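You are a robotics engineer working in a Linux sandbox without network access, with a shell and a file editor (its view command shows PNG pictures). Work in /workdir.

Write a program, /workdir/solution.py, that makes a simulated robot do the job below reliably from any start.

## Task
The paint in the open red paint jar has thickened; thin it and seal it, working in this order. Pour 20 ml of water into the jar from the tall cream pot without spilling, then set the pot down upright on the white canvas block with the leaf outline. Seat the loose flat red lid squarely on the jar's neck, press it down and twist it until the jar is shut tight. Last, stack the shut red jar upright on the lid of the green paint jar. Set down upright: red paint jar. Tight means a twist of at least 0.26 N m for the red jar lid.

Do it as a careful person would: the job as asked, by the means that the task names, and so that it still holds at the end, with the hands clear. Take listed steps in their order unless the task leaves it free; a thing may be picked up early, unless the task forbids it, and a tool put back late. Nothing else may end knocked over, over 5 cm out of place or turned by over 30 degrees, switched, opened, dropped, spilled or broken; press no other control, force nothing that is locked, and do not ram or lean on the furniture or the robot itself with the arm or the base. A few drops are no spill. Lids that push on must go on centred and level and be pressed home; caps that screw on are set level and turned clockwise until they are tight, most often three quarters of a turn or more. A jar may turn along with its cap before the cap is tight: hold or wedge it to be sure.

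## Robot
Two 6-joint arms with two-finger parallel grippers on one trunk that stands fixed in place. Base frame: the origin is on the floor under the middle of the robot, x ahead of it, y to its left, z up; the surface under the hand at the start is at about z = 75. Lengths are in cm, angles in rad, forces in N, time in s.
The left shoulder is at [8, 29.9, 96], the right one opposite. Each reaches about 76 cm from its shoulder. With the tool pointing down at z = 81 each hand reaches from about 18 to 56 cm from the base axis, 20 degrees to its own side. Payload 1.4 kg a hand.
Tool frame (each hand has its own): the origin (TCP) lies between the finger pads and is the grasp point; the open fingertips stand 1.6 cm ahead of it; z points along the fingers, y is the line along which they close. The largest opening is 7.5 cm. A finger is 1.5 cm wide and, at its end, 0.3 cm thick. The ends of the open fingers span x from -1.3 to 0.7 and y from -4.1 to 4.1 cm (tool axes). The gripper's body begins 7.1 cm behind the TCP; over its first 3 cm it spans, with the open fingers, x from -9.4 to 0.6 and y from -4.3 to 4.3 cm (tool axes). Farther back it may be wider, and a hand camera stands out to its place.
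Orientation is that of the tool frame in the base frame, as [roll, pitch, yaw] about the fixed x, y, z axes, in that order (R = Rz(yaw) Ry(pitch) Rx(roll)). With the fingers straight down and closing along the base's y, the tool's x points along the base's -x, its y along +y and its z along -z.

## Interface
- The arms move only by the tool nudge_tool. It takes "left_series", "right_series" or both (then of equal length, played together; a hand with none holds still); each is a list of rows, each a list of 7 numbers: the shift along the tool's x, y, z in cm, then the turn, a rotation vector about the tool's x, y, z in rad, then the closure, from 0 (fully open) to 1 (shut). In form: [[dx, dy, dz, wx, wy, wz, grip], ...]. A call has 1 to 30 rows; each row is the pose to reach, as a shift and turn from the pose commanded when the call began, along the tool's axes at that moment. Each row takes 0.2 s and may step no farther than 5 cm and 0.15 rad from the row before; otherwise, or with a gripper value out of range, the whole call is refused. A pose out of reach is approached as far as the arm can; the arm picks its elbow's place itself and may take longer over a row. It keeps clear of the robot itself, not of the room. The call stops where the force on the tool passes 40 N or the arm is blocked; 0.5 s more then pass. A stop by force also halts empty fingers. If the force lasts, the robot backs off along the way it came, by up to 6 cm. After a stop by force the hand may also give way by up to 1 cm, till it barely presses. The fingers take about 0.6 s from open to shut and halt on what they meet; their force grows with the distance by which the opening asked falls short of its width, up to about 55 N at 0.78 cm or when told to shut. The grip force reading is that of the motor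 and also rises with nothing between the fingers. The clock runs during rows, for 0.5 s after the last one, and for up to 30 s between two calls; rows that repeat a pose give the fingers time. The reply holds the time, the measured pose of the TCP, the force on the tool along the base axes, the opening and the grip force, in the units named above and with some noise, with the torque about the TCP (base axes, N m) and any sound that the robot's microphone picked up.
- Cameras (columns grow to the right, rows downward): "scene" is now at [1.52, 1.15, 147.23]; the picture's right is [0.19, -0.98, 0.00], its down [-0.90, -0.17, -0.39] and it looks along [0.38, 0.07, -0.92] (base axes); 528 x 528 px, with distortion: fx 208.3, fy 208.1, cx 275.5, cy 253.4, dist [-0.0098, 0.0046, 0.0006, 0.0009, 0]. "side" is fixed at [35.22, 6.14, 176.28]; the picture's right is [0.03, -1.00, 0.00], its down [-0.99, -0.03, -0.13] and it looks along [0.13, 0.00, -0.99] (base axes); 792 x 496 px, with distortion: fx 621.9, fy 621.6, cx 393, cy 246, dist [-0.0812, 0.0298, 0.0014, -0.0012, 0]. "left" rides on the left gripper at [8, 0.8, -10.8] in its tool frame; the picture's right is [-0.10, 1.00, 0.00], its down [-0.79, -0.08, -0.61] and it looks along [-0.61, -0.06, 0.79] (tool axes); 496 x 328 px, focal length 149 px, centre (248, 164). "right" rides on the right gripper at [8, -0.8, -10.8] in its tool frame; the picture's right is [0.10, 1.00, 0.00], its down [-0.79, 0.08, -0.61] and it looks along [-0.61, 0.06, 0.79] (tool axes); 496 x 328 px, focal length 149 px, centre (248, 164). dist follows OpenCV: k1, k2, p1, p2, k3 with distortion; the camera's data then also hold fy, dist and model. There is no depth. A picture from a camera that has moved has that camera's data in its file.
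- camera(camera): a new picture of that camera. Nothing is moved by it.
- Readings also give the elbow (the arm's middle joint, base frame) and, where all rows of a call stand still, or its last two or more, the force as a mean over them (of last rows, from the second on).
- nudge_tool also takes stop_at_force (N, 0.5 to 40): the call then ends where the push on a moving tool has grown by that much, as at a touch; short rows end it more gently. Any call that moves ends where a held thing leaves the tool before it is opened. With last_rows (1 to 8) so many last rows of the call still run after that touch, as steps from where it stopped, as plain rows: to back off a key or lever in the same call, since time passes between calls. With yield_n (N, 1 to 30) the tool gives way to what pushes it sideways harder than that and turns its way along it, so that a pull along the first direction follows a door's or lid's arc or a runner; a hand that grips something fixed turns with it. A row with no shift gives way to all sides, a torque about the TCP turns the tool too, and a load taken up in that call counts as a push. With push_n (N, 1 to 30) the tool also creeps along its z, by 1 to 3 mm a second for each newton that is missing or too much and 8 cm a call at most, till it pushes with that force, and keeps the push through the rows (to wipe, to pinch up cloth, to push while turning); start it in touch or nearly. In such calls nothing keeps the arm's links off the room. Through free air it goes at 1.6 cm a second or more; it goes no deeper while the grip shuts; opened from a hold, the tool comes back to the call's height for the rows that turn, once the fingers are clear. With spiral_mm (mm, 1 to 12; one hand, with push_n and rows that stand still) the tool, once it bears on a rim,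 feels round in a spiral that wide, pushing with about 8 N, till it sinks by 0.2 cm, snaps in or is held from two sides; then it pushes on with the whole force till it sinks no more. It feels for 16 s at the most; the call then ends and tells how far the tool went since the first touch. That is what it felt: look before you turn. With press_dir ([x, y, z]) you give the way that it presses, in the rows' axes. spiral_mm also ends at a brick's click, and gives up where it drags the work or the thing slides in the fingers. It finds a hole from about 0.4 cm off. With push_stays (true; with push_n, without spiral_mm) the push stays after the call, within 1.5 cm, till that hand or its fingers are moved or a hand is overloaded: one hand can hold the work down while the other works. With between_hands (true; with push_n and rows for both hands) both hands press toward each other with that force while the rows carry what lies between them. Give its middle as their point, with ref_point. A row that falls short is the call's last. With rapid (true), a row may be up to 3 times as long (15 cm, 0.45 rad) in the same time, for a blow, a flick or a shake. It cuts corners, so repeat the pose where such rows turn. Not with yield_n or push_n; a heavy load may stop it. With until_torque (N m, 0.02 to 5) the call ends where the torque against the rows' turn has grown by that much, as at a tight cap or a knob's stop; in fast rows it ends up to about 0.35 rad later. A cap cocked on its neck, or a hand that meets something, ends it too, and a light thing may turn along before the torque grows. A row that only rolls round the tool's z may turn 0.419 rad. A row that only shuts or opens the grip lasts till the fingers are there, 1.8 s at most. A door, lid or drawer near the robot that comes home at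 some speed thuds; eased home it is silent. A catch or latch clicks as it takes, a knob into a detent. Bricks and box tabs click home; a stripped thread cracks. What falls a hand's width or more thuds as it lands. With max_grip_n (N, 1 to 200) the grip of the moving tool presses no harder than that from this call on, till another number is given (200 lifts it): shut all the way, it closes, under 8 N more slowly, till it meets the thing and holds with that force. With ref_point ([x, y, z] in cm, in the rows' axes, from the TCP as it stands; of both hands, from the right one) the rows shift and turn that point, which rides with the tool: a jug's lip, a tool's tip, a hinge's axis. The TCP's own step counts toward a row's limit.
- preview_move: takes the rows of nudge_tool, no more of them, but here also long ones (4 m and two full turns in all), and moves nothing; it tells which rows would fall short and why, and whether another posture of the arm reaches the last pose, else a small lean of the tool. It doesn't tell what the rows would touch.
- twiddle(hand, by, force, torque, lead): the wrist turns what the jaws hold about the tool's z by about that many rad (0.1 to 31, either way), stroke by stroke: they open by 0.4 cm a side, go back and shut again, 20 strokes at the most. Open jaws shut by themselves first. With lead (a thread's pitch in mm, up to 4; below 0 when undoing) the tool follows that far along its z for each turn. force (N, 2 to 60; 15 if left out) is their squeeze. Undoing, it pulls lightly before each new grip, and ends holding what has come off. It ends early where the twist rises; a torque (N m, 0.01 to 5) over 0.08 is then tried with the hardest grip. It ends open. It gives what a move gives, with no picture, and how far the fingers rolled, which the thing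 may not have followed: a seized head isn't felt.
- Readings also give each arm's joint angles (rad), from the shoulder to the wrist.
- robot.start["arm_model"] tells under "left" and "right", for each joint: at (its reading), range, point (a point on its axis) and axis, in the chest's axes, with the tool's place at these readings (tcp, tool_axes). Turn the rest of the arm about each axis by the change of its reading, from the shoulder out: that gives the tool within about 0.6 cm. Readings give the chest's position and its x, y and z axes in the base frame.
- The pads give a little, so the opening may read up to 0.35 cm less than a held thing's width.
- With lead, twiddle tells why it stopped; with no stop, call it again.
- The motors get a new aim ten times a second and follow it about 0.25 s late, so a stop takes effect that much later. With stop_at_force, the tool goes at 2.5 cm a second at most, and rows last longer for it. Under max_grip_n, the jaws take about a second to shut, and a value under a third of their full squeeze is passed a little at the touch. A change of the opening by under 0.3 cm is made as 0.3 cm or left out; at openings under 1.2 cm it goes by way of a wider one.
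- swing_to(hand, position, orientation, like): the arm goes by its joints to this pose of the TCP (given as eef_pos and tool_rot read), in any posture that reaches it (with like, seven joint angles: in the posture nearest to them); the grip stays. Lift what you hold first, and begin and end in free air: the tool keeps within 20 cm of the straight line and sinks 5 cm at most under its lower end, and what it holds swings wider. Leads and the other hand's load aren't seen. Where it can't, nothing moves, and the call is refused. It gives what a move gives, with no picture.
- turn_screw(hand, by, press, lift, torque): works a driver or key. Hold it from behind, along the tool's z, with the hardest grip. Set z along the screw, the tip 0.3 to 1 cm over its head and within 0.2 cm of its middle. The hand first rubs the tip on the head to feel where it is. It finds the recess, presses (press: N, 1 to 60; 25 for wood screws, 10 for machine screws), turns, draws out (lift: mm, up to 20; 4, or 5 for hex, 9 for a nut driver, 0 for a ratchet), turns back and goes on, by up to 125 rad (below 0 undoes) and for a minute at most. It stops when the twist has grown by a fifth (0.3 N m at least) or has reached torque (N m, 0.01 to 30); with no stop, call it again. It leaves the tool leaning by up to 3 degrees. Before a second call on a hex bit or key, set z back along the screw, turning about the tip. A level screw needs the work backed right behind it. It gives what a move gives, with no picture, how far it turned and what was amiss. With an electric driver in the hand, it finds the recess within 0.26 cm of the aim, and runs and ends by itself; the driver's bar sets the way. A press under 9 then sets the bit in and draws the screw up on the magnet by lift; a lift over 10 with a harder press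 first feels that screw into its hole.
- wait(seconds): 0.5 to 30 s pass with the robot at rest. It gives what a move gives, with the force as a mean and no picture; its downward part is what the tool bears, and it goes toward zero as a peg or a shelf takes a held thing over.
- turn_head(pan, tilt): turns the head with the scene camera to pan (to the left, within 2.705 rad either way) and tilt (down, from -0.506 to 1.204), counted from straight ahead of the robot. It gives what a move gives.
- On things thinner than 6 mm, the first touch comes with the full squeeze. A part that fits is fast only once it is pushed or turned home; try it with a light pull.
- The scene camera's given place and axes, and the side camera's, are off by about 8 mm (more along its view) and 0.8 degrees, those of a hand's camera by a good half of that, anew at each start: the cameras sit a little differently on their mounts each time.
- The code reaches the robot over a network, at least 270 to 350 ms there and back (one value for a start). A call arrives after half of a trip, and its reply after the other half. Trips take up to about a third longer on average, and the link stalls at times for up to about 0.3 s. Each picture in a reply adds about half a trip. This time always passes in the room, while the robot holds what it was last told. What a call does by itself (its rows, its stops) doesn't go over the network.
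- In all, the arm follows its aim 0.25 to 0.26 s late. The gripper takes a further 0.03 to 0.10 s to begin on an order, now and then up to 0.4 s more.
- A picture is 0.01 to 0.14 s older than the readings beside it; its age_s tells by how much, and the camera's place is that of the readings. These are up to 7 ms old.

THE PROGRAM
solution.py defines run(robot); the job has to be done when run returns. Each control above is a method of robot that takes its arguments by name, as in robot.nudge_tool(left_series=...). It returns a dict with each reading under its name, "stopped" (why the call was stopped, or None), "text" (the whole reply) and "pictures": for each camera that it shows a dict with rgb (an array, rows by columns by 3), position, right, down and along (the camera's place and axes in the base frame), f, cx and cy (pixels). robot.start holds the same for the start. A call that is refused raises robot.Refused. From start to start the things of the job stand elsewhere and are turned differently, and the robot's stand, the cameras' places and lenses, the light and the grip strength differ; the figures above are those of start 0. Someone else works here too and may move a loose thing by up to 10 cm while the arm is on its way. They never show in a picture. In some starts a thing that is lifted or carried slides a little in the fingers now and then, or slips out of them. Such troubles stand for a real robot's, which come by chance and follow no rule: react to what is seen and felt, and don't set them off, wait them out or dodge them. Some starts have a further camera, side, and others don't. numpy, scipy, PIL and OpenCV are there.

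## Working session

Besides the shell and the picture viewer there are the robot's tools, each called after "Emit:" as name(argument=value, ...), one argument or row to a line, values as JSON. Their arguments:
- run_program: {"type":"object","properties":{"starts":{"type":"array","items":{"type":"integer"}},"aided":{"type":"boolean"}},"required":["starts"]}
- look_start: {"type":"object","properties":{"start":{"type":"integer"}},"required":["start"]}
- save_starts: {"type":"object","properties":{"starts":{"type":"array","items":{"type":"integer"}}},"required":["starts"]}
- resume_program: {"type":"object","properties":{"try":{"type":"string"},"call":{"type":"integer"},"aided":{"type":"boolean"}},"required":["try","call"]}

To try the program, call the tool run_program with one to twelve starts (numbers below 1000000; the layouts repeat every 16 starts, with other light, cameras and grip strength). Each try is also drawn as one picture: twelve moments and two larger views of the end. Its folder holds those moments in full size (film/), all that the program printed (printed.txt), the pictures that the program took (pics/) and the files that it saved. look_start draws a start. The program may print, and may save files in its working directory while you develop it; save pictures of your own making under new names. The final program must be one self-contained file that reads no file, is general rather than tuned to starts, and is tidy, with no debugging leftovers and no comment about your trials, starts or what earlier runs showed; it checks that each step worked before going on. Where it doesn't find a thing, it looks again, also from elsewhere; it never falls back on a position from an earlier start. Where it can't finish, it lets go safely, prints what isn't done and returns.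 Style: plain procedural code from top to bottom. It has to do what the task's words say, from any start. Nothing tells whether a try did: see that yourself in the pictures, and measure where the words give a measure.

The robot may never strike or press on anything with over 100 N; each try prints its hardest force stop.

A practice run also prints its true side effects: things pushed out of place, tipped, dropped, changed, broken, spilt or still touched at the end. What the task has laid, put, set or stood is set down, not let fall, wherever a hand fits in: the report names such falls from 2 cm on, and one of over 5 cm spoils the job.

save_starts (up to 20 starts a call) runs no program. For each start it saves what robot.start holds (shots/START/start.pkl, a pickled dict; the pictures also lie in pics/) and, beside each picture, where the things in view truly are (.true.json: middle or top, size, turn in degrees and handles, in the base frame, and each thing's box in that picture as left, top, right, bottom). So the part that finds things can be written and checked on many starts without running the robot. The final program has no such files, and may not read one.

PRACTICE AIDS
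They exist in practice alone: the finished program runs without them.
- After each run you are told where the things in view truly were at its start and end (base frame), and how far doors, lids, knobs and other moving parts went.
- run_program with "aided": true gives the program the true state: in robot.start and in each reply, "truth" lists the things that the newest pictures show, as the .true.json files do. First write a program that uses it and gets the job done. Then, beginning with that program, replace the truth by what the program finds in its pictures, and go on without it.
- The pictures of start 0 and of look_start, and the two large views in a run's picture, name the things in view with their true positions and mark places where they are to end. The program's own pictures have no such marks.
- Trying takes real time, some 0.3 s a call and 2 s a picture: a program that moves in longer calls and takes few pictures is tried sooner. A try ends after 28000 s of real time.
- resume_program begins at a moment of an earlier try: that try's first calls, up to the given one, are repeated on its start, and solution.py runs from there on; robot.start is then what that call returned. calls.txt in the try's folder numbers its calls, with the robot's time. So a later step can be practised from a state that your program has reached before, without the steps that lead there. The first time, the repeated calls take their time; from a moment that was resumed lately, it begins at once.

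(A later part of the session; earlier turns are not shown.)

```bash
cd /workdir; python3 -c "
import json,pickle
for i in range(20):
    t=json.load(open(f'shots/{i}/pics/000_scene.true.json'))
    s=pickle.load(open(f'shots/{i}/start.pkl','rb'))
    print(i, list(s['pictures']), s['left_eef_pos'], s['right_eef_pos'], [v for k,v in s.items() if 'head' in k or 'chest pos' in k or 'chest_pos' in k])
    for o in (t if isinstance(t,list) else t.get('things',t)):
        print('   ',o)
" | cut -c1-260 | head -200
```

```text
0 ['scene', 'right', 'left', 'side'] [26.62, 28.78, 102.06] [39.79, -30.07, 88.41] [[-0.0, -0.0, 96.01], [0.187, 1.169]]
    {'name': 'brush pot', 'centre': [50.1, 9.2, 80.0], 'size': [7.2, 7.0, 10.0], 'yaw': -2.0, 'tilt': 0, 'foot_top_z': [75.0, 85.0], 'box': [271, 187, 292, 216]}
    {'name': 'red paint jar', 'centre': [53.0, 31.9, 78.0], 'size': [6.0, 6.0, 6.0], 'yaw': -171.0, 'tilt': 0, 'foot_top_z': [75.0, 81.0], 'box': [221, 183, 237, 201]}
    {'name': 'leaf canvas block', 'centre': [42.8, -15.1, 75.8], 'size': [18.0, 13.0, 1.6], 'yaw': 84.0, 'tilt': 0, 'foot_top_z': [75.0, 76.6], 'box': [313, 214, 367, 256]}
    {'name': 'green paint jar', 'centre': [63.0, 11.8, 78.0], 'size': [6.0, 6.0, 6.0], 'yaw': -45.0, 'tilt': 0, 'foot_top_z': [75.0, 81.0], 'box': [274, 176, 288, 187]}
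    {'name': 'red jar lid', 'centre': [42.0, 19.8, 75.7], 'size': [5.1, 5.1, 1.4], 'yaw': -180.0, 'tilt': 0, 'foot_top_z': [75.0, 76.4], 'box': [245, 215, 258, 228]}
    {'name': 'juice cup', 'centre': [73.6, -16.0, 79.9], 'size': [7.2, 7.2, 9.8], 'yaw': 180.0, 'tilt': 0, 'foot_top_z': [75.0, 84.8], 'box': [341, 150, 364, 178]}
    {'name': 'water bottle', 'centre': [83.2, -25.6, 89.4], 'size': [9.8, 9.8, 28.8], 'yaw': 158.0, 'tilt': 0, 'foot_top_z': [75.0, 103.8], 'box': [360, 95, 411, 168]}
1 ['scene', 'right', 'left', 'side'] [30.58, 30.01, 102.17] [32.77, -29.36, 102.13] [[-0.0, 0.0, 95.99], [-0.663, 1.199]]
    {'name': 'brush pot', 'centre': [30.3, -20.0, 80.0], 'size': [7.2, 7.0, 10.0], 'yaw': -130.0, 'tilt': 0, 'foot_top_z': [75.0, 85.0], 'box': [239, 207, 269, 248]}
    {'name': 'red paint jar', 'centre': [41.3, -1.4, 78.0], 'size': [6.0, 6.0, 6.0], 'yaw': 88.0, 'tilt': 0, 'foot_top_z': [75.0, 81.0], 'box': [160, 231, 188, 258]}
    {'name': 'leaf canvas block', 'centre': [18.9, -45.2, 75.8], 'size': [18.0, 13.0, 1.6], 'yaw': -122.0, 'tilt': 0, 'foot_top_z': [75.0, 76.6], 'box': [317, 192, 392, 236]}
    {'name': 'green paint jar', 'centre': [37.4, -27.5, 78.0], 'size': [6.0, 6.0, 6.0], 'yaw': -90.0, 'tilt': 0, 'foot_top_z': [75.0, 81.0], 'box': [251, 196, 273, 213]}
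    {'name': 'green jar lid', 'centre': [37.4, -27.5, 80.6], 'size': [5.1, 5.1, 1.4], 'yaw': -90.0, 'tilt': 0, 'foot_top_z': [79.9, 81.3], 'box': [252, 185, 271, 203]}
    {'name': 'yellow jar lid', 'centre': [43.6, -35.4, 80.6], 'size': [5.1, 5.1, 1.4], 'yaw': -81.0, 'tilt': 0, 'foot_top_z': [79.9, 81.3], 'box': [261, 155, 280, 173]}
    {'name': 'yellow paint jar', 'centre': [43.6, -35.4, 78.0], 'size': [6.0, 6.0, 6.0], 'yaw': -81.0, 'tilt': 0, 'foot_top_z': [75.0, 81.0], 'box': [260, 166, 281, 185]}
    {'name': 'red jar lid', 'centre': [28.2, -7.0, 75.7], 'size': [5.1, 5.1, 1.4], 'yaw': 135.0, 'tilt': 0, 'foot_top_z': [75.0, 76.4], 'box': [210, 261, 231, 280]}
    {'name': 'juice cup', 'centre': [37.2, -59.9, 79.9], 'size': [7.2, 7.2, 9.8], 'yaw': 135.0, 'tilt': 0, 'foot_top_z': [75.0, 84.8], 'box': [336, 115, 355, 156]}
    {'name': 'green bottle cap', 'centre': [37.2, -73.4, 103.3], 'size': [3.4, 3.4, 1.6], 'yaw': 113.0, 'tilt': 0, 'foot_top_z': [102.5, 104.1]}
2 ['scene', 'right', 'left', 'side'] [29.89, 14.93, 102.14] [27.43, -44.58, 101.88] [[0.0, -0.0, 96.0], [-0.187, 0.913]]
    {'name': 'brush pot', 'centre': [43.5, -4.1, 80.0], 'size': [7.2, 7.0, 10.0], 'yaw': 79.0, 'tilt': 0, 'foot_top_z': [75.0, 85.0], 'box': [246, 269, 268, 303]}
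    {'name': 'red paint jar', 'centre': [46.0, 14.7, 78.0], 'size': [6.0, 6.0, 6.0], 'yaw': -15.0, 'tilt': 0, 'foot_top_z': [75.0, 81.0], 'box': [198, 282, 213, 303]}
    {'name': 'leaf canvas block', 'centre': [39.4, -16.4, 75.8], 'size': [18.0, 13.0, 1.6], 'yaw': -179.0, 'tilt': 0, 'foot_top_z': [75.0, 76.6], 'box': [271, 272, 320, 326]}
    {'name': 'green paint jar', 'centre': [61.8, -3.0, 78.0], 'size': [6.0, 6.0, 6.0], 'yaw': -45.0, 'tilt': 0, 'foot_top_z': [75.0, 81.0], 'box': [241, 247, 257, 260]}
    {'name': 'red jar lid', 'centre': [40.8, 5.0, 75.7], 'size': [5.1, 5.1, 1.4], 'yaw': 180.0, 'tilt': 0, 'foot_top_z': [75.0, 76.4], 'box': [226, 297, 241, 312]}
    {'name': 'green jar lid', 'centre': [61.8, -3.0, 80.6], 'size': [5.1, 5.1, 1.4], 'yaw': -45.0, 'tilt': 0, 'foot_top_z': [79.9, 81.3], 'box': [242, 239, 255, 252]}
    {'name': 'framed basket painting', 'centre': [60.6, -74.3, 101.9], 'size': [31.1, 1.5, 44.1], 'yaw': 144.0, 'tilt': 25, 'foot_top_z': [81.5, 122.3], 'box': [389, 104, 545, 241]}
3 ['scene', 'right', 'left', 'side'] [28.06, 18.26, 102.17] [39.74, -29.96, 88.45] [[-0.0, 0.0, 96.0], [-0.089, 1.077]]
    {'name': 'brush pot', 'centre': [40.4, 2.7, 80.0], 'size': [7.2, 7.0, 10.0], 'yaw': -126.0, 'tilt': 0, 'foot_top_z': [75.0, 85.0], 'box': [246, 231, 269, 264]}
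    {'name': 'red paint jar', 'centre': [38.9, 24.0, 78.0], 'size': [6.0, 6.0, 6.0], 'yaw': 12.0, 'tilt': 0, 'foot_top_z': [75.0, 81.0], 'box': [186, 251, 206, 272]}
    {'name': 'leaf canvas block', 'centre': [40.0, -16.9, 75.8], 'size': [18.0, 13.0, 1.6], 'yaw': -168.0, 'tilt': 0, 'foot_top_z': [75.0, 76.6], 'box': [289, 225, 342, 279]}
    {'name': 'green paint jar', 'centre': [59.6, 7.0, 78.0], 'size': [6.0, 6.0, 6.0], 'yaw': -45.0, 'tilt': 0, 'foot_top_z': [75.0, 81.0], 'box': [237, 204, 253, 219]}
    {'name': 'red jar lid', 'centre': [38.6, 15.0, 75.7], 'size': [5.1, 5.1, 1.4], 'yaw': -180.0, 'tilt': 0, 'foot_top_z': [75.0, 76.4], 'box': [215, 255, 231, 269]}
    {'name': 'juice cup', 'centre': [63.6, -16.0, 79.9], 'size': [7.2, 7.2, 9.8], 'yaw': 180.0, 'tilt': 0, 'foot_top_z': [75.0, 84.8], 'box': [294, 175, 315, 205]}
    {'name': 'water bottle', 'centre': [73.2, -25.6, 89.4], 'size': [9.8, 9.8, 28.8], 'yaw': 158.0, 'tilt': 0, 'foot_top_z': [75.0, 103.8], 'box': [310, 117, 347, 188]}
    {'name': 'green bottle cap', 'centre': [73.2, -25.6, 103.3], 'size': [3.4, 3.4, 1.6], 'yaw': 158.0, 'tilt': 0, 'foot_top_z': [102.5, 104.1], 'box': [330, 109, 341, 121]}
    {'name': 'bottle side tripod leg', 'centre': [72.2, -43.8, 76.3], 'moves': 'turns', 'axis': [-0.77, -0.64, 0.01], 'pivot': [74.2, -46.1, 77.0], 'now': -0.0, 'shut_open': [0.0, 72.0]}
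    {'name': 'camera swivel', 'centre': [75.1, -47.0, 92.4], 'moves': 'turns', 'axis': [0.01, 0.0, 1.0], 'pivot': [75.1, -47.0, 91.9], 'now': -0.0, 'shut_open': [-90.0, 90.0]}
    {'name': 'stick camera', 'centre': [75.1, -47.1, 83.7], 'size': [3.4, 3.2, 14.8], 'yaw': 158.0, 'tilt': 1, 'foot_top_z': [76.3, 91.1]}
    {'name': 'green jar lid', 'centre': [59.6, 7.0, 80.6], 'size': [5.1, 5.1, 1.4], 'yaw': -45.0, 'tilt': 0, 'foot_top_z': [79.9, 81.3], 'box': [236, 197, 250, 210]}
    {'name': 'camera head', 'centre': [75.1, -47.0, 94.7], 'moves': 'turns', 'axis': [-0.93, 0.38, 0.01], 'pivot': [75.1, -47.0, 94.7], 'now': -0.0, 'shut_open': [-30.0, 30.0], 'box': [382, 128, 394, 136]}
    {'name': 'back tripod leg', 'centre': [74.1, -51.2, 76.3], 'moves': 'turns', 'axis': [0.98, -0.21, -0.01], 'pivot': [74.7, -48.2, 77.0], 'now': -0.0, 'shut_open': [0.0, 72.0]}
    {'name': 'table easel', 'centre': [64.8, -64.3, 95.8], 'size': [23.9, 4.9, 45.3], 'yaw': 144.0, 'tilt': 25, 'foot_top_z': [74.2, 117.4], 'box': [387, 172, 406, 201]}
    {'name': 'framed basket painting', 'centre': [60.7, -64.2, 101.9], 'size': [31.1, 1.5, 44.1], 'yaw': 144.0, 'tilt': 25, 'foot_top_z': [81.5, 122.3], 'box': [393, 55, 554, 204]}
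4 ['scene', 'right', 'left', 'side'] [26.37, 7.35, 102.15] [29.57, -15.25, 102.12] [[0.01, 0.0, 95.98], [-0.504, 0.798]]
    {'name': 'brush pot', 'centre': [50.0, -11.3, 80.0], 'size': [7.2, 7.0, 10.0], 'yaw': 180.0, 'tilt': 0, 'foot_top_z': [75.0, 85.0], 'box': [220, 284, 242, 315]}
    {'name': 'red paint jar', 'centre': [50.8, -2.9, 78.0], 'size': [6.0, 6.0, 6.0], 'yaw': -106.0, 'tilt': 0, 'foot_top_z': [75.0, 81.0], 'box': [203, 301, 221, 322]}
    {'name': 'leaf canvas block', 'centre': [52.6, -31.5, 75.8], 'size': [18.0, 13.0, 1.6], 'yaw': 122.0, 'tilt': 0, 'foot_top_z': [75.0, 76.6], 'box': [260, 260, 303, 303]}
    {'name': 'green paint jar', 'centre': [63.0, -5.3, 78.0], 'size': [6.0, 6.0, 6.0], 'yaw': -45.0, 'tilt': 0, 'foot_top_z': [75.0, 81.0], 'box': [200, 280, 217, 294]}
    {'name': 'red jar lid', 'centre': [42.0, 2.7, 75.7], 'size': [5.1, 5.1, 1.4], 'yaw': 180.0, 'tilt': 0, 'foot_top_z': [75.0, 76.4], 'box': [199, 334, 212, 351]}
    {'name': 'green jar lid', 'centre': [63.0, -5.3, 80.6], 'size': [5.1, 5.1, 1.4], 'yaw': -45.0, 'tilt': 0, 'foot_top_z': [79.9, 81.3], 'box': [199, 274, 214, 286]}
5 ['scene', 'right', 'left', 'side'] [29.98, 14.44, 102.12] [30.14, -14.32, 102.15] [[-0.0, -0.02, 96.0], [-0.307, 0.848]]
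    {'name': 'brush pot', 'centre': [43.2, -9.7, 80.0], 'size': [7.2, 7.0, 10.0], 'yaw': 160.0, 'tilt': 0, 'foot_top_z': [75.0, 85.0], 'box': [250, 282, 273, 316]}
    {'name': 'red paint jar', 'centre': [46.5, 13.8, 78.0], 'size': [6.0, 6.0, 6.0], 'yaw': -79.0, 'tilt': 0, 'foot_top_z': [75.0, 81.0], 'box': [183, 305, 202, 327]}
    {'name': 'leaf canvas block', 'centre': [49.4, -25.4, 75.8], 'size': [18.0, 13.0, 1.6], 'yaw': -2.0, 'tilt': 0, 'foot_top_z': [75.0, 76.6], 'box': [279, 275, 325, 306]}
    {'name': 'green paint jar', 'centre': [67.8, -3.0, 78.0], 'size': [6.0, 6.0, 6.0], 'yaw': -45.0, 'tilt': 0, 'foot_top_z': [75.0, 81.0], 'box': [221, 252, 237, 265]}
    {'name': 'red jar lid', 'centre': [46.8, 5.0, 75.7], 'size': [5.1, 5.1, 1.4], 'yaw': 180.0, 'tilt': 0, 'foot_top_z': [75.0, 76.4], 'box': [210, 302, 226, 318]}
    {'name': 'green jar lid', 'centre': [67.8, -3.0, 80.6], 'size': [5.1, 5.1, 1.4], 'yaw': -45.0, 'tilt': 0, 'foot_top_z': [79.9, 81.3], 'box': [221, 245, 235, 257]}
6 ['scene', 'right', 'left', 'side'] [27.44, 28.45, 102.11] [39.69, -30.25, 88.43] [[-0.02, -0.0, 95.98], [0.183, 0.841]]
    {'name': 'brush pot', 'centre': [41.8, 7.5, 80.0], 'size': [7.2, 7.0, 10.0], 'yaw': -167.0, 'tilt': 0, 'foot_top_z': [75.0, 85.0], 'box': [266, 285, 287, 315]}
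    {'name': 'red paint jar', 'centre': [49.6, 34.4, 78.0], 'size': [6.0, 6.0, 6.0], 'yaw': 130.0, 'tilt': 0, 'foot_top_z': [75.0, 81.0], 'box': [210, 268, 226, 286]}
    {'name': 'leaf canvas block', 'centre': [46.1, -13.1, 75.8], 'size': [18.0, 13.0, 1.6], 'yaw': 37.0, 'tilt': 0, 'foot_top_z': [75.0, 76.6], 'box': [304, 281, 360, 334]}
    {'name': 'green paint jar', 'centre': [58.0, 12.2, 78.0], 'size': [6.0, 6.0, 6.0], 'yaw': -45.0, 'tilt': 0, 'foot_top_z': [75.0, 81.0], 'box': [266, 267, 280, 278]}
    {'name': 'red jar lid', 'centre': [37.0, 20.2, 75.7], 'size': [5.1, 5.1, 1.4], 'yaw': -180.0, 'tilt': 0, 'foot_top_z': [75.0, 76.4], 'box': [234, 305, 248, 319]}
    {'name': 'juice cup', 'centre': [68.6, -21.0, 79.9], 'size': [7.2, 7.2, 9.8], 'yaw': 180.0, 'tilt': 0, 'foot_top_z': [75.0, 84.8], 'box': [343, 244, 364, 269]}
    {'name': 'water bottle', 'centre': [78.2, -30.6, 89.4], 'size': [9.8, 9.8, 28.8], 'yaw': 158.0, 'tilt': 0, 'foot_top_z': [75.0, 103.8], 'box': [358, 203, 399, 259]}
    {'name': 'green jar lid', 'centre': [58.0, 12.2, 80.6], 'size': [5.1, 5.1, 1.4], 'yaw': -45.0, 'tilt': 0, 'foot_top_z': [79.9, 81.3], 'box': [266, 259, 279, 270]}
    {'name': 'green bottle cap', 'centre': [78.2, -30.6, 103.3], 'size': [3.4, 3.4, 1.6], 'yaw': 158.0, 'tilt': 0, 'foot_top_z': [102.5, 104.1], 'box': [386, 199, 397, 207]}
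    {'name': 'bottle side tripod leg', 'centre': [77.2, -48.8, 76.3], 'moves': 'turns', 'axis': [-0.77, -0.64, 0.01], 'pivot': [79.2, -51.1, 77.0], 'now': -0.0, 'shut_open': [0.0, 72.0]}
7 ['scene', 'right', 'left', 'side'] [25.67, 9.06, 102.19] [23.46, -49.06, 102.14] [[-0.0, 0.01, 96.01], [-0.227, 0.955]]
    {'name': 'brush pot', 'centre': [47.6, -19.7, 80.0], 'size': [7.2, 7.0, 10.0], 'yaw': 22.0, 'tilt': 0, 'foot_top_z': [75.0, 85.0], 'box': [286, 241, 307, 270]}
    {'name': 'red paint jar', 'centre': [43.5, 7.5, 78.0], 'size': [6.0, 6.0, 6.0], 'yaw': 51.0, 'tilt': 0, 'foot_top_z': [75.0, 81.0], 'box': [217, 275, 235, 293]}
    {'name': 'leaf canvas block', 'centre': [37.4, -36.8, 75.8], 'size': [18.0, 13.0, 1.6], 'yaw': -58.0, 'tilt': 0, 'foot_top_z': [75.0, 76.6], 'box': [317, 251, 374, 303]}
    {'name': 'green paint jar', 'centre': [58.0, -10.7, 78.0], 'size': [6.0, 6.0, 6.0], 'yaw': -45.0, 'tilt': 0, 'foot_top_z': [75.0, 81.0], 'box': [259, 240, 274, 253]}
    {'name': 'red jar lid', 'centre': [37.0, -2.7, 75.7], 'size': [5.1, 5.1, 1.4], 'yaw': 180.0, 'tilt': 0, 'foot_top_z': [75.0, 76.4], 'box': [250, 289, 265, 303]}
    {'name': 'green jar lid', 'centre': [58.0, -10.7, 80.6], 'size': [5.1, 5.1, 1.4], 'yaw': -45.0, 'tilt': 0, 'foot_top_z': [79.9, 81.3], 'box': [260, 233, 273, 245]}
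8 ['scene', 'right', 'left', 'side'] [24.85, 11.46, 102.09] [26.34, -6.79, 102.16] [[-0.02, 0.01, 95.99], [-0.033, 1.065]]
    {'name': 'brush pot', 'centre': [31.6, -4.1, 80.0], 'size': [7.2, 7.0, 10.0], 'yaw': -95.0, 'tilt': 0, 'foot_top_z': [75.0, 85.0], 'box': [275, 261, 303, 299]}
    {'name': 'red paint jar', 'centre': [41.2, 10.4, 78.0], 'size': [6.0, 6.0, 6.0], 'yaw': 176.0, 'tilt': 0, 'foot_top_z': [75.0, 81.0], 'box': [227, 248, 248, 269]}
    {'name': 'leaf canvas block', 'centre': [41.0, -23.9, 75.8], 'size': [18.0, 13.0, 1.6], 'yaw': -162.0, 'tilt': 0, 'foot_top_z': [75.0, 76.6], 'box': [329, 225, 386, 290]}
    {'name': 'green paint jar', 'centre': [54.2, 7.0, 78.0], 'size': [6.0, 6.0, 6.0], 'yaw': -45.0, 'tilt': 0, 'foot_top_z': [75.0, 81.0], 'box': [243, 216, 259, 232]}
    {'name': 'red jar lid', 'centre': [33.2, 15.0, 75.7], 'size': [5.1, 5.1, 1.4], 'yaw': 180.0, 'tilt': 0, 'foot_top_z': [75.0, 76.4], 'box': [212, 276, 231, 294]}
    {'name': 'green jar lid', 'centre': [54.2, 7.0, 80.6], 'size': [5.1, 5.1, 1.4], 'yaw': -45.0, 'tilt': 0, 'foot_top_z': [79.9, 81.3], 'box': [242, 207, 257, 223]}
    {'name': 'yellow jar lid', 'centre': [64.2, 5.8, 80.6], 'size': [5.1, 5.1, 1.4], 'yaw': -36.0, 'tilt': 0, 'foot_top_z': [79.9, 81.3], 'box': [244, 183, 260, 198]}
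9 ['scene', 'right', 'left', 'side'] [27.15, 19.07, 102.09] [26.49, -8.09, 102.14] [[0.0, 0.0, 96.0], [-0.22, 1.11]]
    {'name': 'brush pot', 'centre': [33.3, -2.4, 80.0], 'size': [7.2, 7.0, 10.0], 'yaw': 160.0, 'tilt': 0, 'foot_top_z': [75.0, 85.0], 'box': [242, 241, 265, 273]}
    {'name': 'red paint jar', 'centre': [51.6, 23.0, 78.0], 'size': [6.0, 6.0, 6.0], 'yaw': -49.0, 'tilt': 0, 'foot_top_z': [75.0, 81.0], 'box': [173, 219, 187, 239]}
    {'name': 'leaf canvas block', 'centre': [37.5, -29.0, 75.8], 'size': [18.0, 13.0, 1.6], 'yaw': -156.0, 'tilt': 0, 'foot_top_z': [75.0, 76.6], 'box': [303, 213, 357, 268]}
    {'name': 'green paint jar', 'centre': [54.3, 2.0, 78.0], 'size': [6.0, 6.0, 6.0], 'yaw': -45.0, 'tilt': 0, 'foot_top_z': [75.0, 81.0], 'box': [226, 209, 243, 223]}
    {'name': 'red jar lid', 'centre': [33.3, 10.0, 75.7], 'size': [5.1, 5.1, 1.4], 'yaw': 180.0, 'tilt': 0, 'foot_top_z': [75.0, 76.4], 'box': [211, 263, 227, 278]}
    {'name': 'green jar lid', 'centre': [54.3, 2.0, 80.6], 'size': [5.1, 5.1, 1.4], 'yaw': -45.0, 'tilt': 0, 'foot_top_z': [79.9, 81.3], 'box': [225, 201, 240, 215]}
    {'name': 'yellow jar lid', 'centre': [64.3, 0.8, 80.6], 'size': [5.1, 5.1, 1.4], 'yaw': -36.0, 'tilt': 0, 'foot_top_z': [79.9, 81.3], 'box': [225, 181, 239, 193]}
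< truncated lines 93-111 >
...side'] [30.48, 29.78, 101.96] [24.75, -30.51, 102.05] [[0.0, -0.01, 96.01], [-0.599, 1.061]]
    {'name': 'brush pot', 'centre': [31.9, -29.8, 80.0], 'size': [7.2, 7.0, 10.0], 'yaw': 38.0, 'tilt': 0, 'foot_top_z': [75.0, 85.0], 'box': [278, 233, 304, 270]}
    {'name': 'red paint jar', 'centre': [46.6, -4.5, 78.0], 'size': [6.0, 6.0, 6.0], 'yaw': 93.0, 'tilt': 0, 'foot_top_z': [75.0, 81.0], 'box': [182, 250, 204, 275]}
    {'name': 'leaf canvas block', 'centre': [20.4, -44.3, 75.8], 'size': [18.0, 13.0, 1.6], 'yaw': -178.0, 'tilt': 0, 'foot_top_z': [75.0, 76.6], 'box': [315, 232, 381, 279]}
    {'name': 'green paint jar', 'centre': [42.8, -32.2, 78.0], 'size': [6.0, 6.0, 6.0], 'yaw': -90.0, 'tilt': 0, 'foot_top_z': [75.0, 81.0], 'box': [267, 225, 286, 240]}
    {'name': 'green jar lid', 'centre': [42.8, -32.2, 80.6], 'size': [5.1, 5.1, 1.4], 'yaw': -90.0, 'tilt': 0, 'foot_top_z': [79.9, 81.3], 'box': [268, 215, 285, 231]}
    {'name': 'red jar lid', 'centre': [33.6, -11.7, 75.7], 'size': [5.1, 5.1, 1.4], 'yaw': 135.0, 'tilt': 0, 'foot_top_z': [75.0, 76.4], 'box': [227, 277, 245, 295]}
    {'name': 'yellow jar lid', 'centre': [49.0, -40.1, 80.6], 'size': [5.1, 5.1, 1.4], 'yaw': -81.0, 'tilt': 0, 'foot_top_z': [79.9, 81.3]}
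    {'name': 'yellow paint jar', 'centre': [49.0, -40.1, 78.0], 'size': [6.0, 6.0, 6.0], 'yaw': -81.0, 'tilt': 0, 'foot_top_z': [75.0, 81.0], 'box': [276, 203, 288, 217]}
    {'name': 'juice cup', 'centre': [30.2, -59.9, 79.9], 'size': [7.2, 7.2, 9.8], 'yaw': 135.0, 'tilt': 0, 'foot_top_z': [75.0, 84.8], 'box': [358, 193, 386, 226]}
    {'name': 'green bottle cap', 'centre': [30.2, -73.4, 103.3], 'size': [3.4, 3.4, 1.6], 'yaw': 113.0, 'tilt': 0, 'foot_top_z': [102.5, 104.1], 'box': [429, 125, 442, 132]}
13 ['scene', 'right', 'left', 'side'] [26.02, 8.5, 102.13] [28.02, -18.13, 102.13] [[-0.01, -0.03, 96.0], [-0.461, 1.033]]
    {'name': 'brush pot', 'centre': [40.4, -11.2, 80.0], 'size': [7.2, 7.0, 10.0], 'yaw': -41.0, 'tilt': 0, 'foot_top_z': [75.0, 85.0], 'box': [229, 244, 257, 281]}
    {'name': 'red paint jar', 'centre': [37.1, 8.5, 78.0], 'size': [6.0, 6.0, 6.0], 'yaw': -173.0, 'tilt': 0, 'foot_top_z': [75.0, 81.0], 'box': [172, 295, 198, 319]}
    {'name': 'leaf canvas block', 'centre': [34.2, -31.2, 75.8], 'size': [18.0, 13.0, 1.6], 'yaw': 76.0, 'tilt': 0, 'foot_top_z': [75.0, 76.6], 'box': [280, 236, 348, 286]}
    {'name': 'green paint jar', 'centre': [58.0, -9.3, 78.0], 'size': [6.0, 6.0, 6.0], 'yaw': -45.0, 'tilt': 0, 'foot_top_z': [75.0, 81.0], 'box': [209, 222, 229, 240]}
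    {'name': 'red jar lid', 'centre': [37.0, -1.3, 75.7], 'size': [5.1, 5.1, 1.4], 'yaw': 180.0, 'tilt': 0, 'foot_top_z': [75.0, 76.4], 'box': [210, 285, 228, 302]}
    {'name': 'green jar lid', 'centre': [58.0, -9.3, 80.6], 'size': [5.1, 5.1, 1.4], 'yaw': -45.0, 'tilt': 0, 'foot_top_z': [79.9, 81.3], 'box': [209, 215, 225, 231]}
14 ['scene', 'right', 'left', 'side'] [27.42, 28.24, 102.04] [39.83, -30.07, 88.48] [[0.0, -0.02, 95.99], [0.098, 1.068]]
    {'name': 'brush pot', 'centre': [32.0, 7.7, 80.0], 'size': [7.2, 7.0, 10.0], 'yaw': 104.0, 'tilt': 0, 'foot_top_z': [75.0, 85.0], 'box': [251, 256, 276, 291]}
    {'name': 'red paint jar', 'centre': [43.8, 24.2, 78.0], 'size': [6.0, 6.0, 6.0], 'yaw': -60.0, 'tilt': 0, 'foot_top_z': [75.0, 81.0], 'box': [211, 230, 231, 252]}
    {'name': 'leaf canvas block', 'centre': [41.8, -18.3, 75.8], 'size': [18.0, 13.0, 1.6], 'yaw': -36.0, 'tilt': 0, 'foot_top_z': [75.0, 76.6], 'box': [315, 231, 381, 292]}
    {'name': 'green paint jar', 'centre': [53.0, 11.0, 78.0], 'size': [6.0, 6.0, 6.0], 'yaw': -45.0, 'tilt': 0, 'foot_top_z': [75.0, 81.0], 'box': [254, 218, 272, 232]}
    {'name': 'juice cup', 'centre': [63.6, -21.0, 79.9], 'size': [7.2, 7.2, 9.8], 'yaw': 180.0, 'tilt': 0, 'foot_top_z': [75.0, 84.8], 'box': [346, 182, 372, 215]}
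    {'name': 'red jar lid', 'centre': [32.0, 19.0, 75.7], 'size': [5.1, 5.1, 1.4], 'yaw': -180.0, 'tilt': 0, 'foot_top_z': [75.0, 76.4], 'box': [221, 269, 238, 285]}
    {'name': 'water bottle', 'centre': [73.2, -30.6, 89.4], 'size': [9.8, 9.8, 28.8], 'yaw': 158.0, 'tilt': 0, 'foot_top_z': [75.0, 103.8], 'box': [365, 124, 419, 199]}
    {'name': 'green bottle cap', 'centre': [73.2, -30.6, 103.3], 'size': [3.4, 3.4, 1.6], 'yaw': 158.0, 'tilt': 0, 'foot_top_z': [102.5, 104.1], 'box': [403, 117, 418, 129]}
    {'name': 'green jar lid', 'centre': [53.0, 11.0, 80.6], 'size': [5.1, 5.1, 1.4], 'yaw': -45.0, 'tilt': 0, 'foot_top_z': [79.9, 81.3], 'box': [255, 209, 270, 224]}
    {'name': 'bottle side tripod leg', 'centre': [72.2, -48.8, 76.3], 'moves': 'turns', 'axis': [-0.77, -0.64, 0.01], 'pivot': [74.2, -51.1, 77.0], 'now': -0.0, 'shut_open': [0.0, 72.0]}
    {'name': 'camera swivel', 'centre': [75.1, -52.0, 92.4], 'moves': 'turns', 'axis': [0.01, 0.0, 1.0], 'pivot': [75.1, -52.0, 91.9], 'now': -0.0, 'shut_open': [-90.0, 90.0], 'box': [458, 150, 468, 154]}
    {'name': 'stick camera', 'centre': [75.1, -52.1, 83.7], 'size': [3.4, 3.2, 14.8], 'yaw': 158.0, 'tilt': 1, 'foot_top_z': [76.3, 91.1]}
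    {'name': 'camera head', 'centre': [75.1, -52.0, 94.7], 'moves': 'turns', 'axis': [-0.93, 0.38, 0.01], 'pivot': [75.1, -52.0, 94.7], 'now': -0.0, 'shut_open': [-30.0, 30.0], 'box': [457, 144, 473, 154]}
    {'name': 'pink rinse cup', 'centre': [81.9, -41.0, 80.0], 'size': [7.2, 7.2, 9.8], 'yaw': -180.0, 'tilt': 0, 'foot_top_z': [75.0, 84.9], 'box': [398, 150, 423, 181]}
    {'name': 'back tripod leg', 'centre': [74.1, -56.2, 76.3], 'moves': 'turns', 'axis': [0.98, -0.21, -0.01], 'pivot': [74.7, -53.2, 77.0], 'now': -0.0, 'shut_open': [0.0, 72.0]}
15 ['scene', 'right', 'left', 'side'] [31.8, 30.42, 102.15] [39.87, -30.21, 88.45] [[0.0, 0.0, 95.99], [-0.016, 0.812]]
    {'name': 'brush pot', 'centre': [40.3, -5.9, 80.0], 'size': [7.2, 7.0, 10.0], 'yaw': 102.0, 'tilt': 0, 'foot_top_z': [75.0, 85.0], 'box': [279, 292, 301, 325]}
    {'name': 'red paint jar', 'centre': [48.9, 38.1, 78.0], 'size': [6.0, 6.0, 6.0], 'yaw': -134.0, 'tilt': 0, 'foot_top_z': [75.0, 81.0], 'box': [165, 283, 180, 303]}
    {'name': 'leaf canvas block', 'centre': [46.4, -21.8, 75.8], 'size': [18.0, 13.0, 1.6], 'yaw': 88.0, 'tilt': 0, 'foot_top_z': [75.0, 76.6], 'box': [304, 283, 358, 316]}
    {'name': 'green paint jar', 'centre': [58.0, 11.4, 78.0], 'size': [6.0, 6.0, 6.0], 'yaw': -45.0, 'tilt': 0, 'foot_top_z': [75.0, 81.0], 'box': [236, 269, 251, 282]}
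    {'name': 'red jar lid', 'centre': [37.0, 19.4, 75.7], 'size': [5.1, 5.1, 1.4], 'yaw': -180.0, 'tilt': 0, 'foot_top_z': [75.0, 76.4], 'box': [208, 317, 224, 333]}
    {'name': 'juice cup', 'centre': [68.6, -16.0, 79.9], 'size': [7.2, 7.2, 9.8], 'yaw': 180.0, 'tilt': 0, 'foot_top_z': [75.0, 84.8], 'box': [300, 235, 319, 261]}
    {'name': 'green jar lid', 'centre': [58.0, 11.4, 80.6], 'size': [5.1, 5.1, 1.4], 'yaw': -45.0, 'tilt': 0, 'foot_top_z': [79.9, 81.3], 'box': [236, 262, 249, 275]}
    {'name': 'water bottle', 'centre': [78.2, -25.6, 89.4], 'size': [9.8, 9.8, 28.8], 'yaw': 158.0, 'tilt': 0, 'foot_top_z': [75.0, 103.8], 'box': [314, 190, 346, 247]}
    {'name': 'green bottle cap', 'centre': [78.2, -25.6, 103.3], 'size': [3.4, 3.4, 1.6], 'yaw': 158.0, 'tilt': 0, 'foot_top_z': [102.5, 104.1], 'box': [332, 185, 342, 193]}
    {'name': 'bottle side tripod leg', 'centre': [77.2, -43.8, 76.3], 'moves': 'turns', 'axis': [-0.77, -0.64, 0.01], 'pivot': [79.2, -46.1, 77.0], 'now': -0.0, 'shut_open': [0.0, 72.0], 'box': [358, 238, 365, 246]}
    {'name': 'camera swivel', 'centre': [80.1, -47.0, 92.4], 'moves': 'turns', 'axis': [0.01, 0.0, 1.0], 'pivot': [80.1, -47.0, 91.9], 'now': -0.0, 'shut_open': [-90.0, 90.0], 'box': [376, 205, 383, 213]}
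    {'name': 'stick camera', 'centre': [80.1, -47.1, 83.7], 'size': [3.4, 3.2, 14.8], 'yaw': 158.0, 'tilt': 1, 'foot_top_z': [76.3, 91.1], 'box': [372, 211, 382, 218]}
    {'name': 'camera head', 'centre': [80.1, -47.0, 94.7], 'moves': 'turns', 'axis': [-0.93, 0.38, 0.01], 'pivot': [80.1, -47.0, 94.7], 'now': -0.0, 'shut_open': [-30.0, 30.0], 'box': [376, 202, 386, 209]}
    {'name': 'framed basket painting', 'centre': [65.7, -64.2, 101.9], 'size': [31.1, 1.5, 44.1], 'yaw': 144.0, 'tilt': 25, 'foot_top_z': [81.5, 122.3], 'box': [390, 144, 541, 265]}
16 ['scene', 'right', 'left', 'side'] [31.83, 34.58, 102.08] [39.82, -30.04, 88.47] [[-0.01, -0.02, 96.0], [0.222, 1.035]]
    {'name': 'brush pot', 'centre': [50.1, 9.2, 80.0], 'size': [7.2, 7.0, 10.0], 'yaw': -2.0, 'tilt': 0, 'foot_top_z': [75.0, 85.0], 'box': [276, 217, 298, 250]}
    {'name': 'red paint jar', 'centre': [53.0, 31.9, 78.0], 'size': [6.0, 6.0, 6.0], 'yaw': -171.0, 'tilt': 0, 'foot_top_z': [75.0, 81.0], 'box': [218, 210, 236, 231]}
    {'name': 'leaf canvas block', 'centre': [42.8, -15.1, 75.8], 'size': [18.0, 13.0, 1.6], 'yaw': 84.0, 'tilt': 0, 'foot_top_z': [75.0, 76.6], 'box': [321, 249, 384, 302]}
    {'name': 'green paint jar', 'centre': [63.0, 11.8, 78.0], 'size': [6.0, 6.0, 6.0], 'yaw': -45.0, 'tilt': 0, 'foot_top_z': [75.0, 81.0], 'box': [278, 206, 294, 218]}
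    {'name': 'red jar lid', 'centre': [42.0, 19.8, 75.7], 'size': [5.1, 5.1, 1.4], 'yaw': -180.0, 'tilt': 0, 'foot_top_z': [75.0, 76.4], 'box': [242, 247, 258, 262]}
    {'name': 'juice cup', 'centre': [73.6, -16.0, 79.9], 'size': [7.2, 7.2, 9.8], 'yaw': 180.0, 'tilt': 0, 'foot_top_z': [75.0, 84.8], 'box': [354, 181, 380, 211]}
    {'name': 'water bottle', 'centre': [83.2, -25.6, 89.4], 'size': [9.8, 9.8, 28.8], 'yaw': 158.0, 'tilt': 0, 'foot_top_z': [75.0, 103.8], 'box': [374, 129, 429, 201]}
    {'name': 'green jar lid', 'centre': [63.0, 11.8, 80.6], 'size': [5.1, 5.1, 1.4], 'yaw': -45.0, 'tilt': 0, 'foot_top_z': [79.9, 81.3], 'box': [279, 198, 293, 211]}
17 ['scene', 'right', 'left', 'side'] [30.61, 30.02, 102.01] [24.49, -30.64, 102.03] [[-0.01, 0.02, 96.01], [-0.56, 1.124]]
    {'name': 'brush pot', 'centre': [30.3, -20.0, 80.0], 'size': [7.2, 7.0, 10.0], 'yaw': -130.0, 'tilt': 0, 'foot_top_z': [75.0, 85.0], 'box': [263, 233, 285, 263]}
    {'name': 'red paint jar', 'centre': [41.3, -1.4, 78.0], 'size': [6.0, 6.0, 6.0], 'yaw': 88.0, 'tilt': 0, 'foot_top_z': [75.0, 81.0], 'box': [206, 243, 225, 263]}
    {'name': 'leaf canvas block', 'centre': [18.9, -45.2, 75.8], 'size': [18.0, 13.0, 1.6], 'yaw': -121.0, 'tilt': 0, 'foot_top_z': [75.0, 76.6], 'box': [320, 229, 370, 259]}
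    {'name': 'green paint jar', 'centre': [37.4, -27.5, 78.0], 'size': [6.0, 6.0, 6.0], 'yaw': -90.0, 'tilt': 0, 'foot_top_z': [75.0, 81.0], 'box': [273, 225, 289, 237]}
    {'name': 'green jar lid', 'centre': [37.4, -27.5, 80.6], 'size': [5.1, 5.1, 1.4], 'yaw': -90.0, 'tilt': 0, 'foot_top_z': [79.9, 81.3], 'box': [274, 217, 288, 231]}
    {'name': 'yellow jar lid', 'centre': [43.6, -35.4, 80.6], 'size': [5.1, 5.1, 1.4], 'yaw': -81.0, 'tilt': 0, 'foot_top_z': [79.9, 81.3], 'box': [283, 198, 296, 209]}
    {'name': 'yellow paint jar', 'centre': [43.6, -35.4, 78.0], 'size': [6.0, 6.0, 6.0], 'yaw': -81.0, 'tilt': 0, 'foot_top_z': [75.0, 81.0], 'box': [281, 204, 297, 218]}
    {'name': 'red jar lid', 'centre': [28.2, -7.0, 75.7], 'size': [5.1, 5.1, 1.4], 'yaw': 135.0, 'tilt': 0, 'foot_top_z': [75.0, 76.4], 'box': [239, 269, 253, 284]}
    {'name': 'juice cup', 'centre': [37.2, -59.9, 79.9], 'size': [7.2, 7.2, 9.8], 'yaw': 135.0, 'tilt': 0, 'foot_top_z': [75.0, 84.8], 'box': [339, 173, 361, 202]}
18 ['scene', 'right', 'left', 'side'] [29.1, 16.64, 102.1] [27.39, -44.55, 101.83] [[0.0, 0.01, 96.0], [-0.208, 1.183]]
    {'name': 'brush pot', 'centre': [43.5, -4.1, 80.0], 'size': [7.2, 7.0, 10.0], 'yaw': 79.0, 'tilt': 0, 'foot_top_z': [75.0, 85.0], 'box': [245, 201, 266, 231]}
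    {'name': 'red paint jar', 'centre': [46.0, 14.7, 78.0], 'size': [6.0, 6.0, 6.0], 'yaw': -15.0, 'tilt': 0, 'foot_top_z': [75.0, 81.0], 'box': [198, 215, 216, 233]}
    {'name': 'leaf canvas block', 'centre': [39.4, -16.4, 75.8], 'size': [18.0, 13.0, 1.6], 'yaw': -179.0, 'tilt': 0, 'foot_top_z': [75.0, 76.6], 'box': [269, 203, 314, 251]}
    {'name': 'green paint jar', 'centre': [61.8, -3.0, 78.0], 'size': [6.0, 6.0, 6.0], 'yaw': -45.0, 'tilt': 0, 'foot_top_z': [75.0, 81.0], 'box': [239, 180, 254, 193]}
    {'name': 'red jar lid', 'centre': [40.8, 5.0, 75.7], 'size': [5.1, 5.1, 1.4], 'yaw': 180.0, 'tilt': 0, 'foot_top_z': [75.0, 76.4], 'box': [228, 227, 242, 240]}
    {'name': 'green jar lid', 'centre': [61.8, -3.0, 80.6], 'size': [5.1, 5.1, 1.4], 'yaw': -45.0, 'tilt': 0, 'foot_top_z': [79.9, 81.3], 'box': [239, 173, 253, 185]}
    {'name': 'framed basket painting', 'centre': [60.6, -74.3, 101.9], 'size': [31.1, 1.5, 44.1], 'yaw': 144.0, 'tilt': 25, 'foot_top_z': [81.5, 122.3], 'box': [380, -5, 559, 172]}
19 ['scene', 'right', 'left', 'side'] [31.22, 24.11, 102.15] [39.77, -29.95, 88.43] [[-0.01, -0.0, 95.99], [0.021, 1.07]]
    {'name': 'brush pot', 'centre': [40.4, 2.7, 80.0], 'size': [7.2, 7.0, 10.0], 'yaw': -126.0, 'tilt': 0, 'foot_top_z': [75.0, 85.0], 'box': [256, 234, 276, 264]}
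    {'name': 'red paint jar', 'centre': [38.9, 24.0, 78.0], 'size': [6.0, 6.0, 6.0], 'yaw': 12.0, 'tilt': 0, 'foot_top_z': [75.0, 81.0], 'box': [202, 246, 220, 265]}
    {'name': 'leaf canvas block', 'centre': [40.0, -16.9, 75.8], 'size': [18.0, 13.0, 1.6], 'yaw': -168.0, 'tilt': 0, 'foot_top_z': [75.0, 76.6], 'box': [295, 235, 341, 281]}
    {'name': 'green paint jar', 'centre': [59.6, 7.0, 78.0], 'size': [6.0, 6.0, 6.0], 'yaw': -45.0, 'tilt': 0, 'foot_top_z': [75.0, 81.0], 'box': [251, 210, 265, 222]}
    {'name': 'red jar lid', 'centre': [38.6, 15.0, 75.7], 'size': [5.1, 5.1, 1.4], 'yaw': -180.0, 'tilt': 0, 'foot_top_z': [75.0, 76.4], 'box': [228, 253, 242, 265]}
    {'name': 'juice cup', 'centre': [63.6, -16.0, 79.9], 'size': [7.2, 7.2, 9.8], 'yaw': 180.0, 'tilt': 0, 'foot_top_z': [75.0, 84.8], 'box': [304, 188, 323, 215]}
    {'name': 'water bottle', 'centre': [73.2, -25.6, 89.4], 'size': [9.8, 9.8, 28.8], 'yaw': 158.0, 'tilt': 0, 'foot_top_z': [75.0, 103.8], 'box': [319, 139, 357, 202]}
    {'name': 'green bottle cap', 'centre': [73.2, -25.6, 103.3], 'size': [3.4, 3.4, 1.6], 'yaw': 158.0, 'tilt': 0, 'foot_top_z': [102.5, 104.1], 'box': [342, 133, 353, 143]}
    {'name': 'bottle side tripod leg', 'centre': [72.2, -43.8, 76.3], 'moves': 'turns', 'axis': [-0.77, -0.64, 0.01], 'pivot': [74.2, -46.1, 77.0], 'now': -0.0, 'shut_open': [0.0, 72.0]}
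    {'name': 'camera swivel', 'centre': [75.1, -47.0, 92.4], 'moves': 'turns', 'axis': [0.01, 0.0, 1.0], 'pivot': [75.1, -47.0, 91.9], 'now': -0.0, 'shut_open': [-90.0, 90.0]}
    {'name': 'stick camera', 'centre': [75.1, -47.1, 83.7], 'size': [3.4, 3.2, 14.8], 'yaw': 158.0, 'tilt': 1, 'foot_top_z': [76.3, 91.1]}
    {'name': 'green jar lid', 'centre': [59.6, 7.0, 80.6], 'size': [5.1, 5.1, 1.4], 'yaw': -45.0, 'tilt': 0, 'foot_top_z': [79.9, 81.3], 'box': [251, 203, 264, 214]}
    {'name': 'camera head', 'centre': [75.1, -47.0, 94.7], 'moves': 'turns', 'axis': [-0.93, 0.38, 0.01], 'pivot': [75.1, -47.0, 94.7], 'now': -0.0, 'shut_open': [-30.0, 30.0], 'box': [388, 153, 400, 161]}
```

```bash
cd /workdir; mkdir -p dev; cat > dev/common.py <<'E'
import json,pickle,glob,os,numpy as np
def load(i):
    s=pickle.load(open(f'/workdir/shots/{i}/start.pkl','rb'))
    T={}
    for f in glob.glob(f'/workdir/shots/{i}/pics/*.true.json'):
        for o in json.load(open(f))['things']: T.setdefault(o['name'],o)
    return s,T
E
cd dev; python3 -c "
from common import *
for i in range(16):
    s,T=load(i)
    print(i, 'pot',T['brush pot']['centre'][:2],T['brush pot']['yaw'],'jar',T['red paint jar']['centre'][:2],'lid',T['red jar lid']['centre'][:2],'green',T['green paint jar']['centre'][:2],'canv',T['leaf canvas block']['centre'][:2],T['leaf canvas block']['yaw'], 'L',np.round(s['left_eef_pos']),'R',np.round(s['right_eef_pos']))
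names=set()
for i in range(20):
    s,T=load(i); names|=set(T)
    print(i,[(c,s['pictures'][c]['rgb'].shape[:2],s['pictures'][c]['f']) for c in s['pictures']], s['pictures']['scene']['position'], s['pictures']['side']['position'])
print(names)
"
python3 -c "
from common import *
import cv2
ims=[cv2.resize(load(i)[0]['pictures']['side']['rgb'],(500,313),interpolation=cv2.INTER_AREA) for i in range(16)]
m=np.vstack([np.hstack(ims[r*4:r*4+4]) for r in range(4)])
cv2.imwrite('m_side.png',m[:,:,::-1])
"
```

```text
0 pot [50.1, 9.2] -2.0 jar [53.0, 31.9] lid [42.0, 19.8] green [63.0, 11.8] canv [42.8, -15.1] 84.0 L [ 27.  29. 102.] R [ 40. -30.  88.]
1 pot [30.3, -20.0] -130.0 jar [41.3, -1.4] lid [28.2, -7.0] green [37.4, -27.5] canv [18.9, -45.2] -122.0 L [ 31.  30. 102.] R [ 33. -29. 102.]
2 pot [43.5, -4.1] 79.0 jar [46.0, 14.7] lid [40.8, 5.0] green [61.8, -3.0] canv [39.4, -16.4] -179.0 L [ 30.  15. 102.] R [ 27. -45. 102.]
3 pot [40.4, 2.7] -126.0 jar [38.9, 24.0] lid [38.6, 15.0] green [59.6, 7.0] canv [40.0, -16.9] -168.0 L [ 28.  18. 102.] R [ 40. -30.  88.]
4 pot [50.0, -11.3] 180.0 jar [50.8, -2.9] lid [42.0, 2.7] green [63.0, -5.3] canv [52.6, -31.5] 122.0 L [ 26.   7. 102.] R [ 30. -15. 102.]
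5 pot [43.2, -9.7] 160.0 jar [46.5, 13.8] lid [46.8, 5.0] green [67.8, -3.0] canv [49.4, -25.4] -2.0 L [ 30.  14. 102.] R [ 30. -14. 102.]
6 pot [41.8, 7.5] -167.0 jar [49.6, 34.4] lid [37.0, 20.2] green [58.0, 12.2] canv [46.1, -13.1] 37.0 L [ 27.  28. 102.] R [ 40. -30.  88.]
7 pot [47.6, -19.7] 22.0 jar [43.5, 7.5] lid [37.0, -2.7] green [58.0, -10.7] canv [37.4, -36.8] -58.0 L [ 26.   9. 102.] R [ 23. -49. 102.]
8 pot [31.6, -4.1] -95.0 jar [41.2, 10.4] lid [33.2, 15.0] green [54.2, 7.0] canv [41.0, -23.9] -162.0 L [ 25.  11. 102.] R [ 26.  -7. 102.]
9 pot [33.3, -2.4] 160.0 jar [51.6, 23.0] lid [33.3, 10.0] green [54.3, 2.0] canv [37.5, -29.0] -156.0 L [ 27.  19. 102.] R [ 26.  -8. 102.]
10 pot [40.4, -3.0] 60.0 jar [43.6, 17.9] lid [40.1, 10.0] green [61.1, 2.0] canv [37.9, -21.8] -123.0 L [ 30.  14. 102.] R [ 25. -10. 102.]
11 pot [41.6, 1.4] -5.0 jar [45.4, 32.7] lid [37.0, 27.4] green [58.0, 19.4] canv [40.0, -12.0] -172.0 L [ 29.  27. 102.] R [ 40. -30.  88.]
12 pot [31.9, -29.8] 38.0 jar [46.6, -4.5] lid [33.6, -11.7] green [42.8, -32.2] canv [20.4, -44.3] -178.0 L [ 30.  30. 102.] R [ 25. -31. 102.]
13 pot [40.4, -11.2] -41.0 jar [37.1, 8.5] lid [37.0, -1.3] green [58.0, -9.3] canv [34.2, -31.2] 76.0 L [ 26.   8. 102.] R [ 28. -18. 102.]
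14 pot [32.0, 7.7] 104.0 jar [43.8, 24.2] lid [32.0, 19.0] green [53.0, 11.0] canv [41.8, -18.3] -36.0 L [ 27.  28. 102.] R [ 40. -30.  88.]
15 pot [40.3, -5.9] 102.0 jar [48.9, 38.1] lid [37.0, 19.4] green [58.0, 11.4] canv [46.4, -21.8] 88.0 L [ 32.  30. 102.] R [ 40. -30.  88.]
0 [('scene', (528, 528), 208.3), ('right', (328, 496), 148.8), ('left', (328, 496), 148.8), ('side', (496, 792), 621.9)] [  1.52   1.15 147.23] [ 35.22   6.14 176.28]
1 [('scene', (528, 528), 284.4), ('right', (328, 496), 148.8), ('left', (328, 496), 148.8), ('side', (496, 792), 621.9)] [ 1.0000e-01 -3.6700e+00  1.4704e+02] [ 46.37   7.74 179.47]
2 [('scene', (528, 528), 230.4), ('right', (328, 496), 148.8), ('left', (328, 496), 148.8), ('side', (496, 792), 621.9)] [  3.38  -1.51 149.07] [ 47.23 -27.72 176.1 ]
3 [('scene', (528, 528), 234.9), ('right', (328, 496), 148.8), ('left', (328, 496), 148.8), ('side', (496, 792), 549.1)] [  2.34  -0.61 147.84] [ 51.06  -3.57 174.3 ]
4 [('scene', (528, 528), 226.5), ('right', (328, 496), 148.8), ('left', (328, 496), 148.8), ('side', (496, 792), 519.0)] [  3.11  -4.25 150.05] [ 55.61 -26.01 171.35]
5 [('scene', (528, 528), 239.8), ('right', (328, 496), 148.8), ('left', (328, 496), 148.8), ('side', (496, 792), 508.0)] [  3.52  -2.57 149.62] [ 60.79  -8.2  173.95]
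6 [('scene', (528, 528), 208.2), ('right', (328, 496), 148.8), ('left', (328, 496), 148.8), ('side', (496, 792), 621.9)] [  3.81   1.55 149.67] [ 16.01 -14.45 210.95]
7 [('scene', (528, 528), 220.6), ('right', (328, 496), 148.8), ('left', (328, 496), 148.8), ('side', (496, 792), 446.1)] [  3.03  -1.77 148.74] [ 35.34 -22.24 180.48]
8 [('scene', (528, 528), 270.6), ('right', (328, 496), 148.8), ('left', (328, 496), 148.8), ('side', (496, 792), 582.5)] [  2.45  -0.24 147.92] [ 54.85 -20.37 171.95]
9 [('scene', (528, 528), 222.2), ('right', (328, 496), 148.8), ('left', (328, 496), 148.8), ('side', (496, 792), 537.0)] [  1.94  -1.46 147.6 ] [ 50.85  18.72 177.03]
10 [('scene', (528, 528), 265.1), ('right', (328, 496), 148.8), ('left', (328, 496), 148.8), ('side', (496, 792), 492.7)] [  3.61  -1.18 149.29] [ 45.73 -25.2  172.9 ]
11 [('scene', (528, 528), 264.8), ('right', (328, 496), 148.8), ('left', (328, 496), 148.8), ('side', (496, 792), 621.9)] [  1.76   1.19 147.41] [ 54.09 -11.83 174.75]
12 [('scene', (528, 528), 262.0), ('right', (328, 496), 148.8), ('left', (328, 496), 148.8), ('side', (496, 792), 621.9)] [  1.25  -3.99 147.95] [ 55.61 -33.36 178.34]
13 [('scene', (528, 528), 264.7), ('right', (328, 496), 148.8), ('left', (328, 496), 148.8), ('side', (496, 792), 524.9)] [  1.93  -3.25 148.15] [ 64.77 -23.66 174.43]
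14 [('scene', (528, 528), 249.8), ('right', (328, 496), 148.8), ('left', (328, 496), 148.8), ('side', (496, 792), 456.9)] [  2.39   0.69 147.9 ] [ 30.64 -13.37 175.14]
15 [('scene', (528, 528), 220.2), ('right', (328, 496), 148.8), ('left', (328, 496), 148.8), ('side', (496, 792), 473.3)] [ 4.1300e+00 -1.4000e-01  1.4993e+02] [ 42.99  -5.72 181.04]
16 [('scene', (528, 528), 244.3), ('right', (328, 496), 148.8), ('left', (328, 496), 148.8), ('side', (496, 792), 492.5)] [  2.5    1.6  148.15] [ 22.69  -8.4  172.77]
17 [('scene', (528, 528), 212.2), ('right', (328, 496), 148.8), ('left', (328, 496), 148.8), ('side', (496, 792), 518.4)] [  0.99  -3.5  147.52] [ 31.09 -25.34 184.1 ]
18 [('scene', (528, 528), 209.6), ('right', (328, 496), 148.8), ('left', (328, 496), 148.8), ('side', (496, 792), 522.5)] [  1.38  -1.25 147.14] [ 19.79 -17.24 174.27]
19 [('scene', (528, 528), 208.8), ('right', (328, 496), 148.8), ('left', (328, 496), 148.8), ('side', (496, 792), 549.1)] [  2.41   0.15 147.89] [ 52.62 -20.03 171.77]
{'juice cup', 'bottle side tripod leg', 'green jar lid', 'leaf canvas block', 'green paint jar', 'red paint jar', 'brush pot', 'stick camera', 'back tripod leg', 'green bottle cap', 'camera swivel', 'table easel', 'yellow jar lid', 'framed basket painting', 'camera head', 'water bottle', 'pink rinse cup', 'yellow paint jar', 'red jar lid'}
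```

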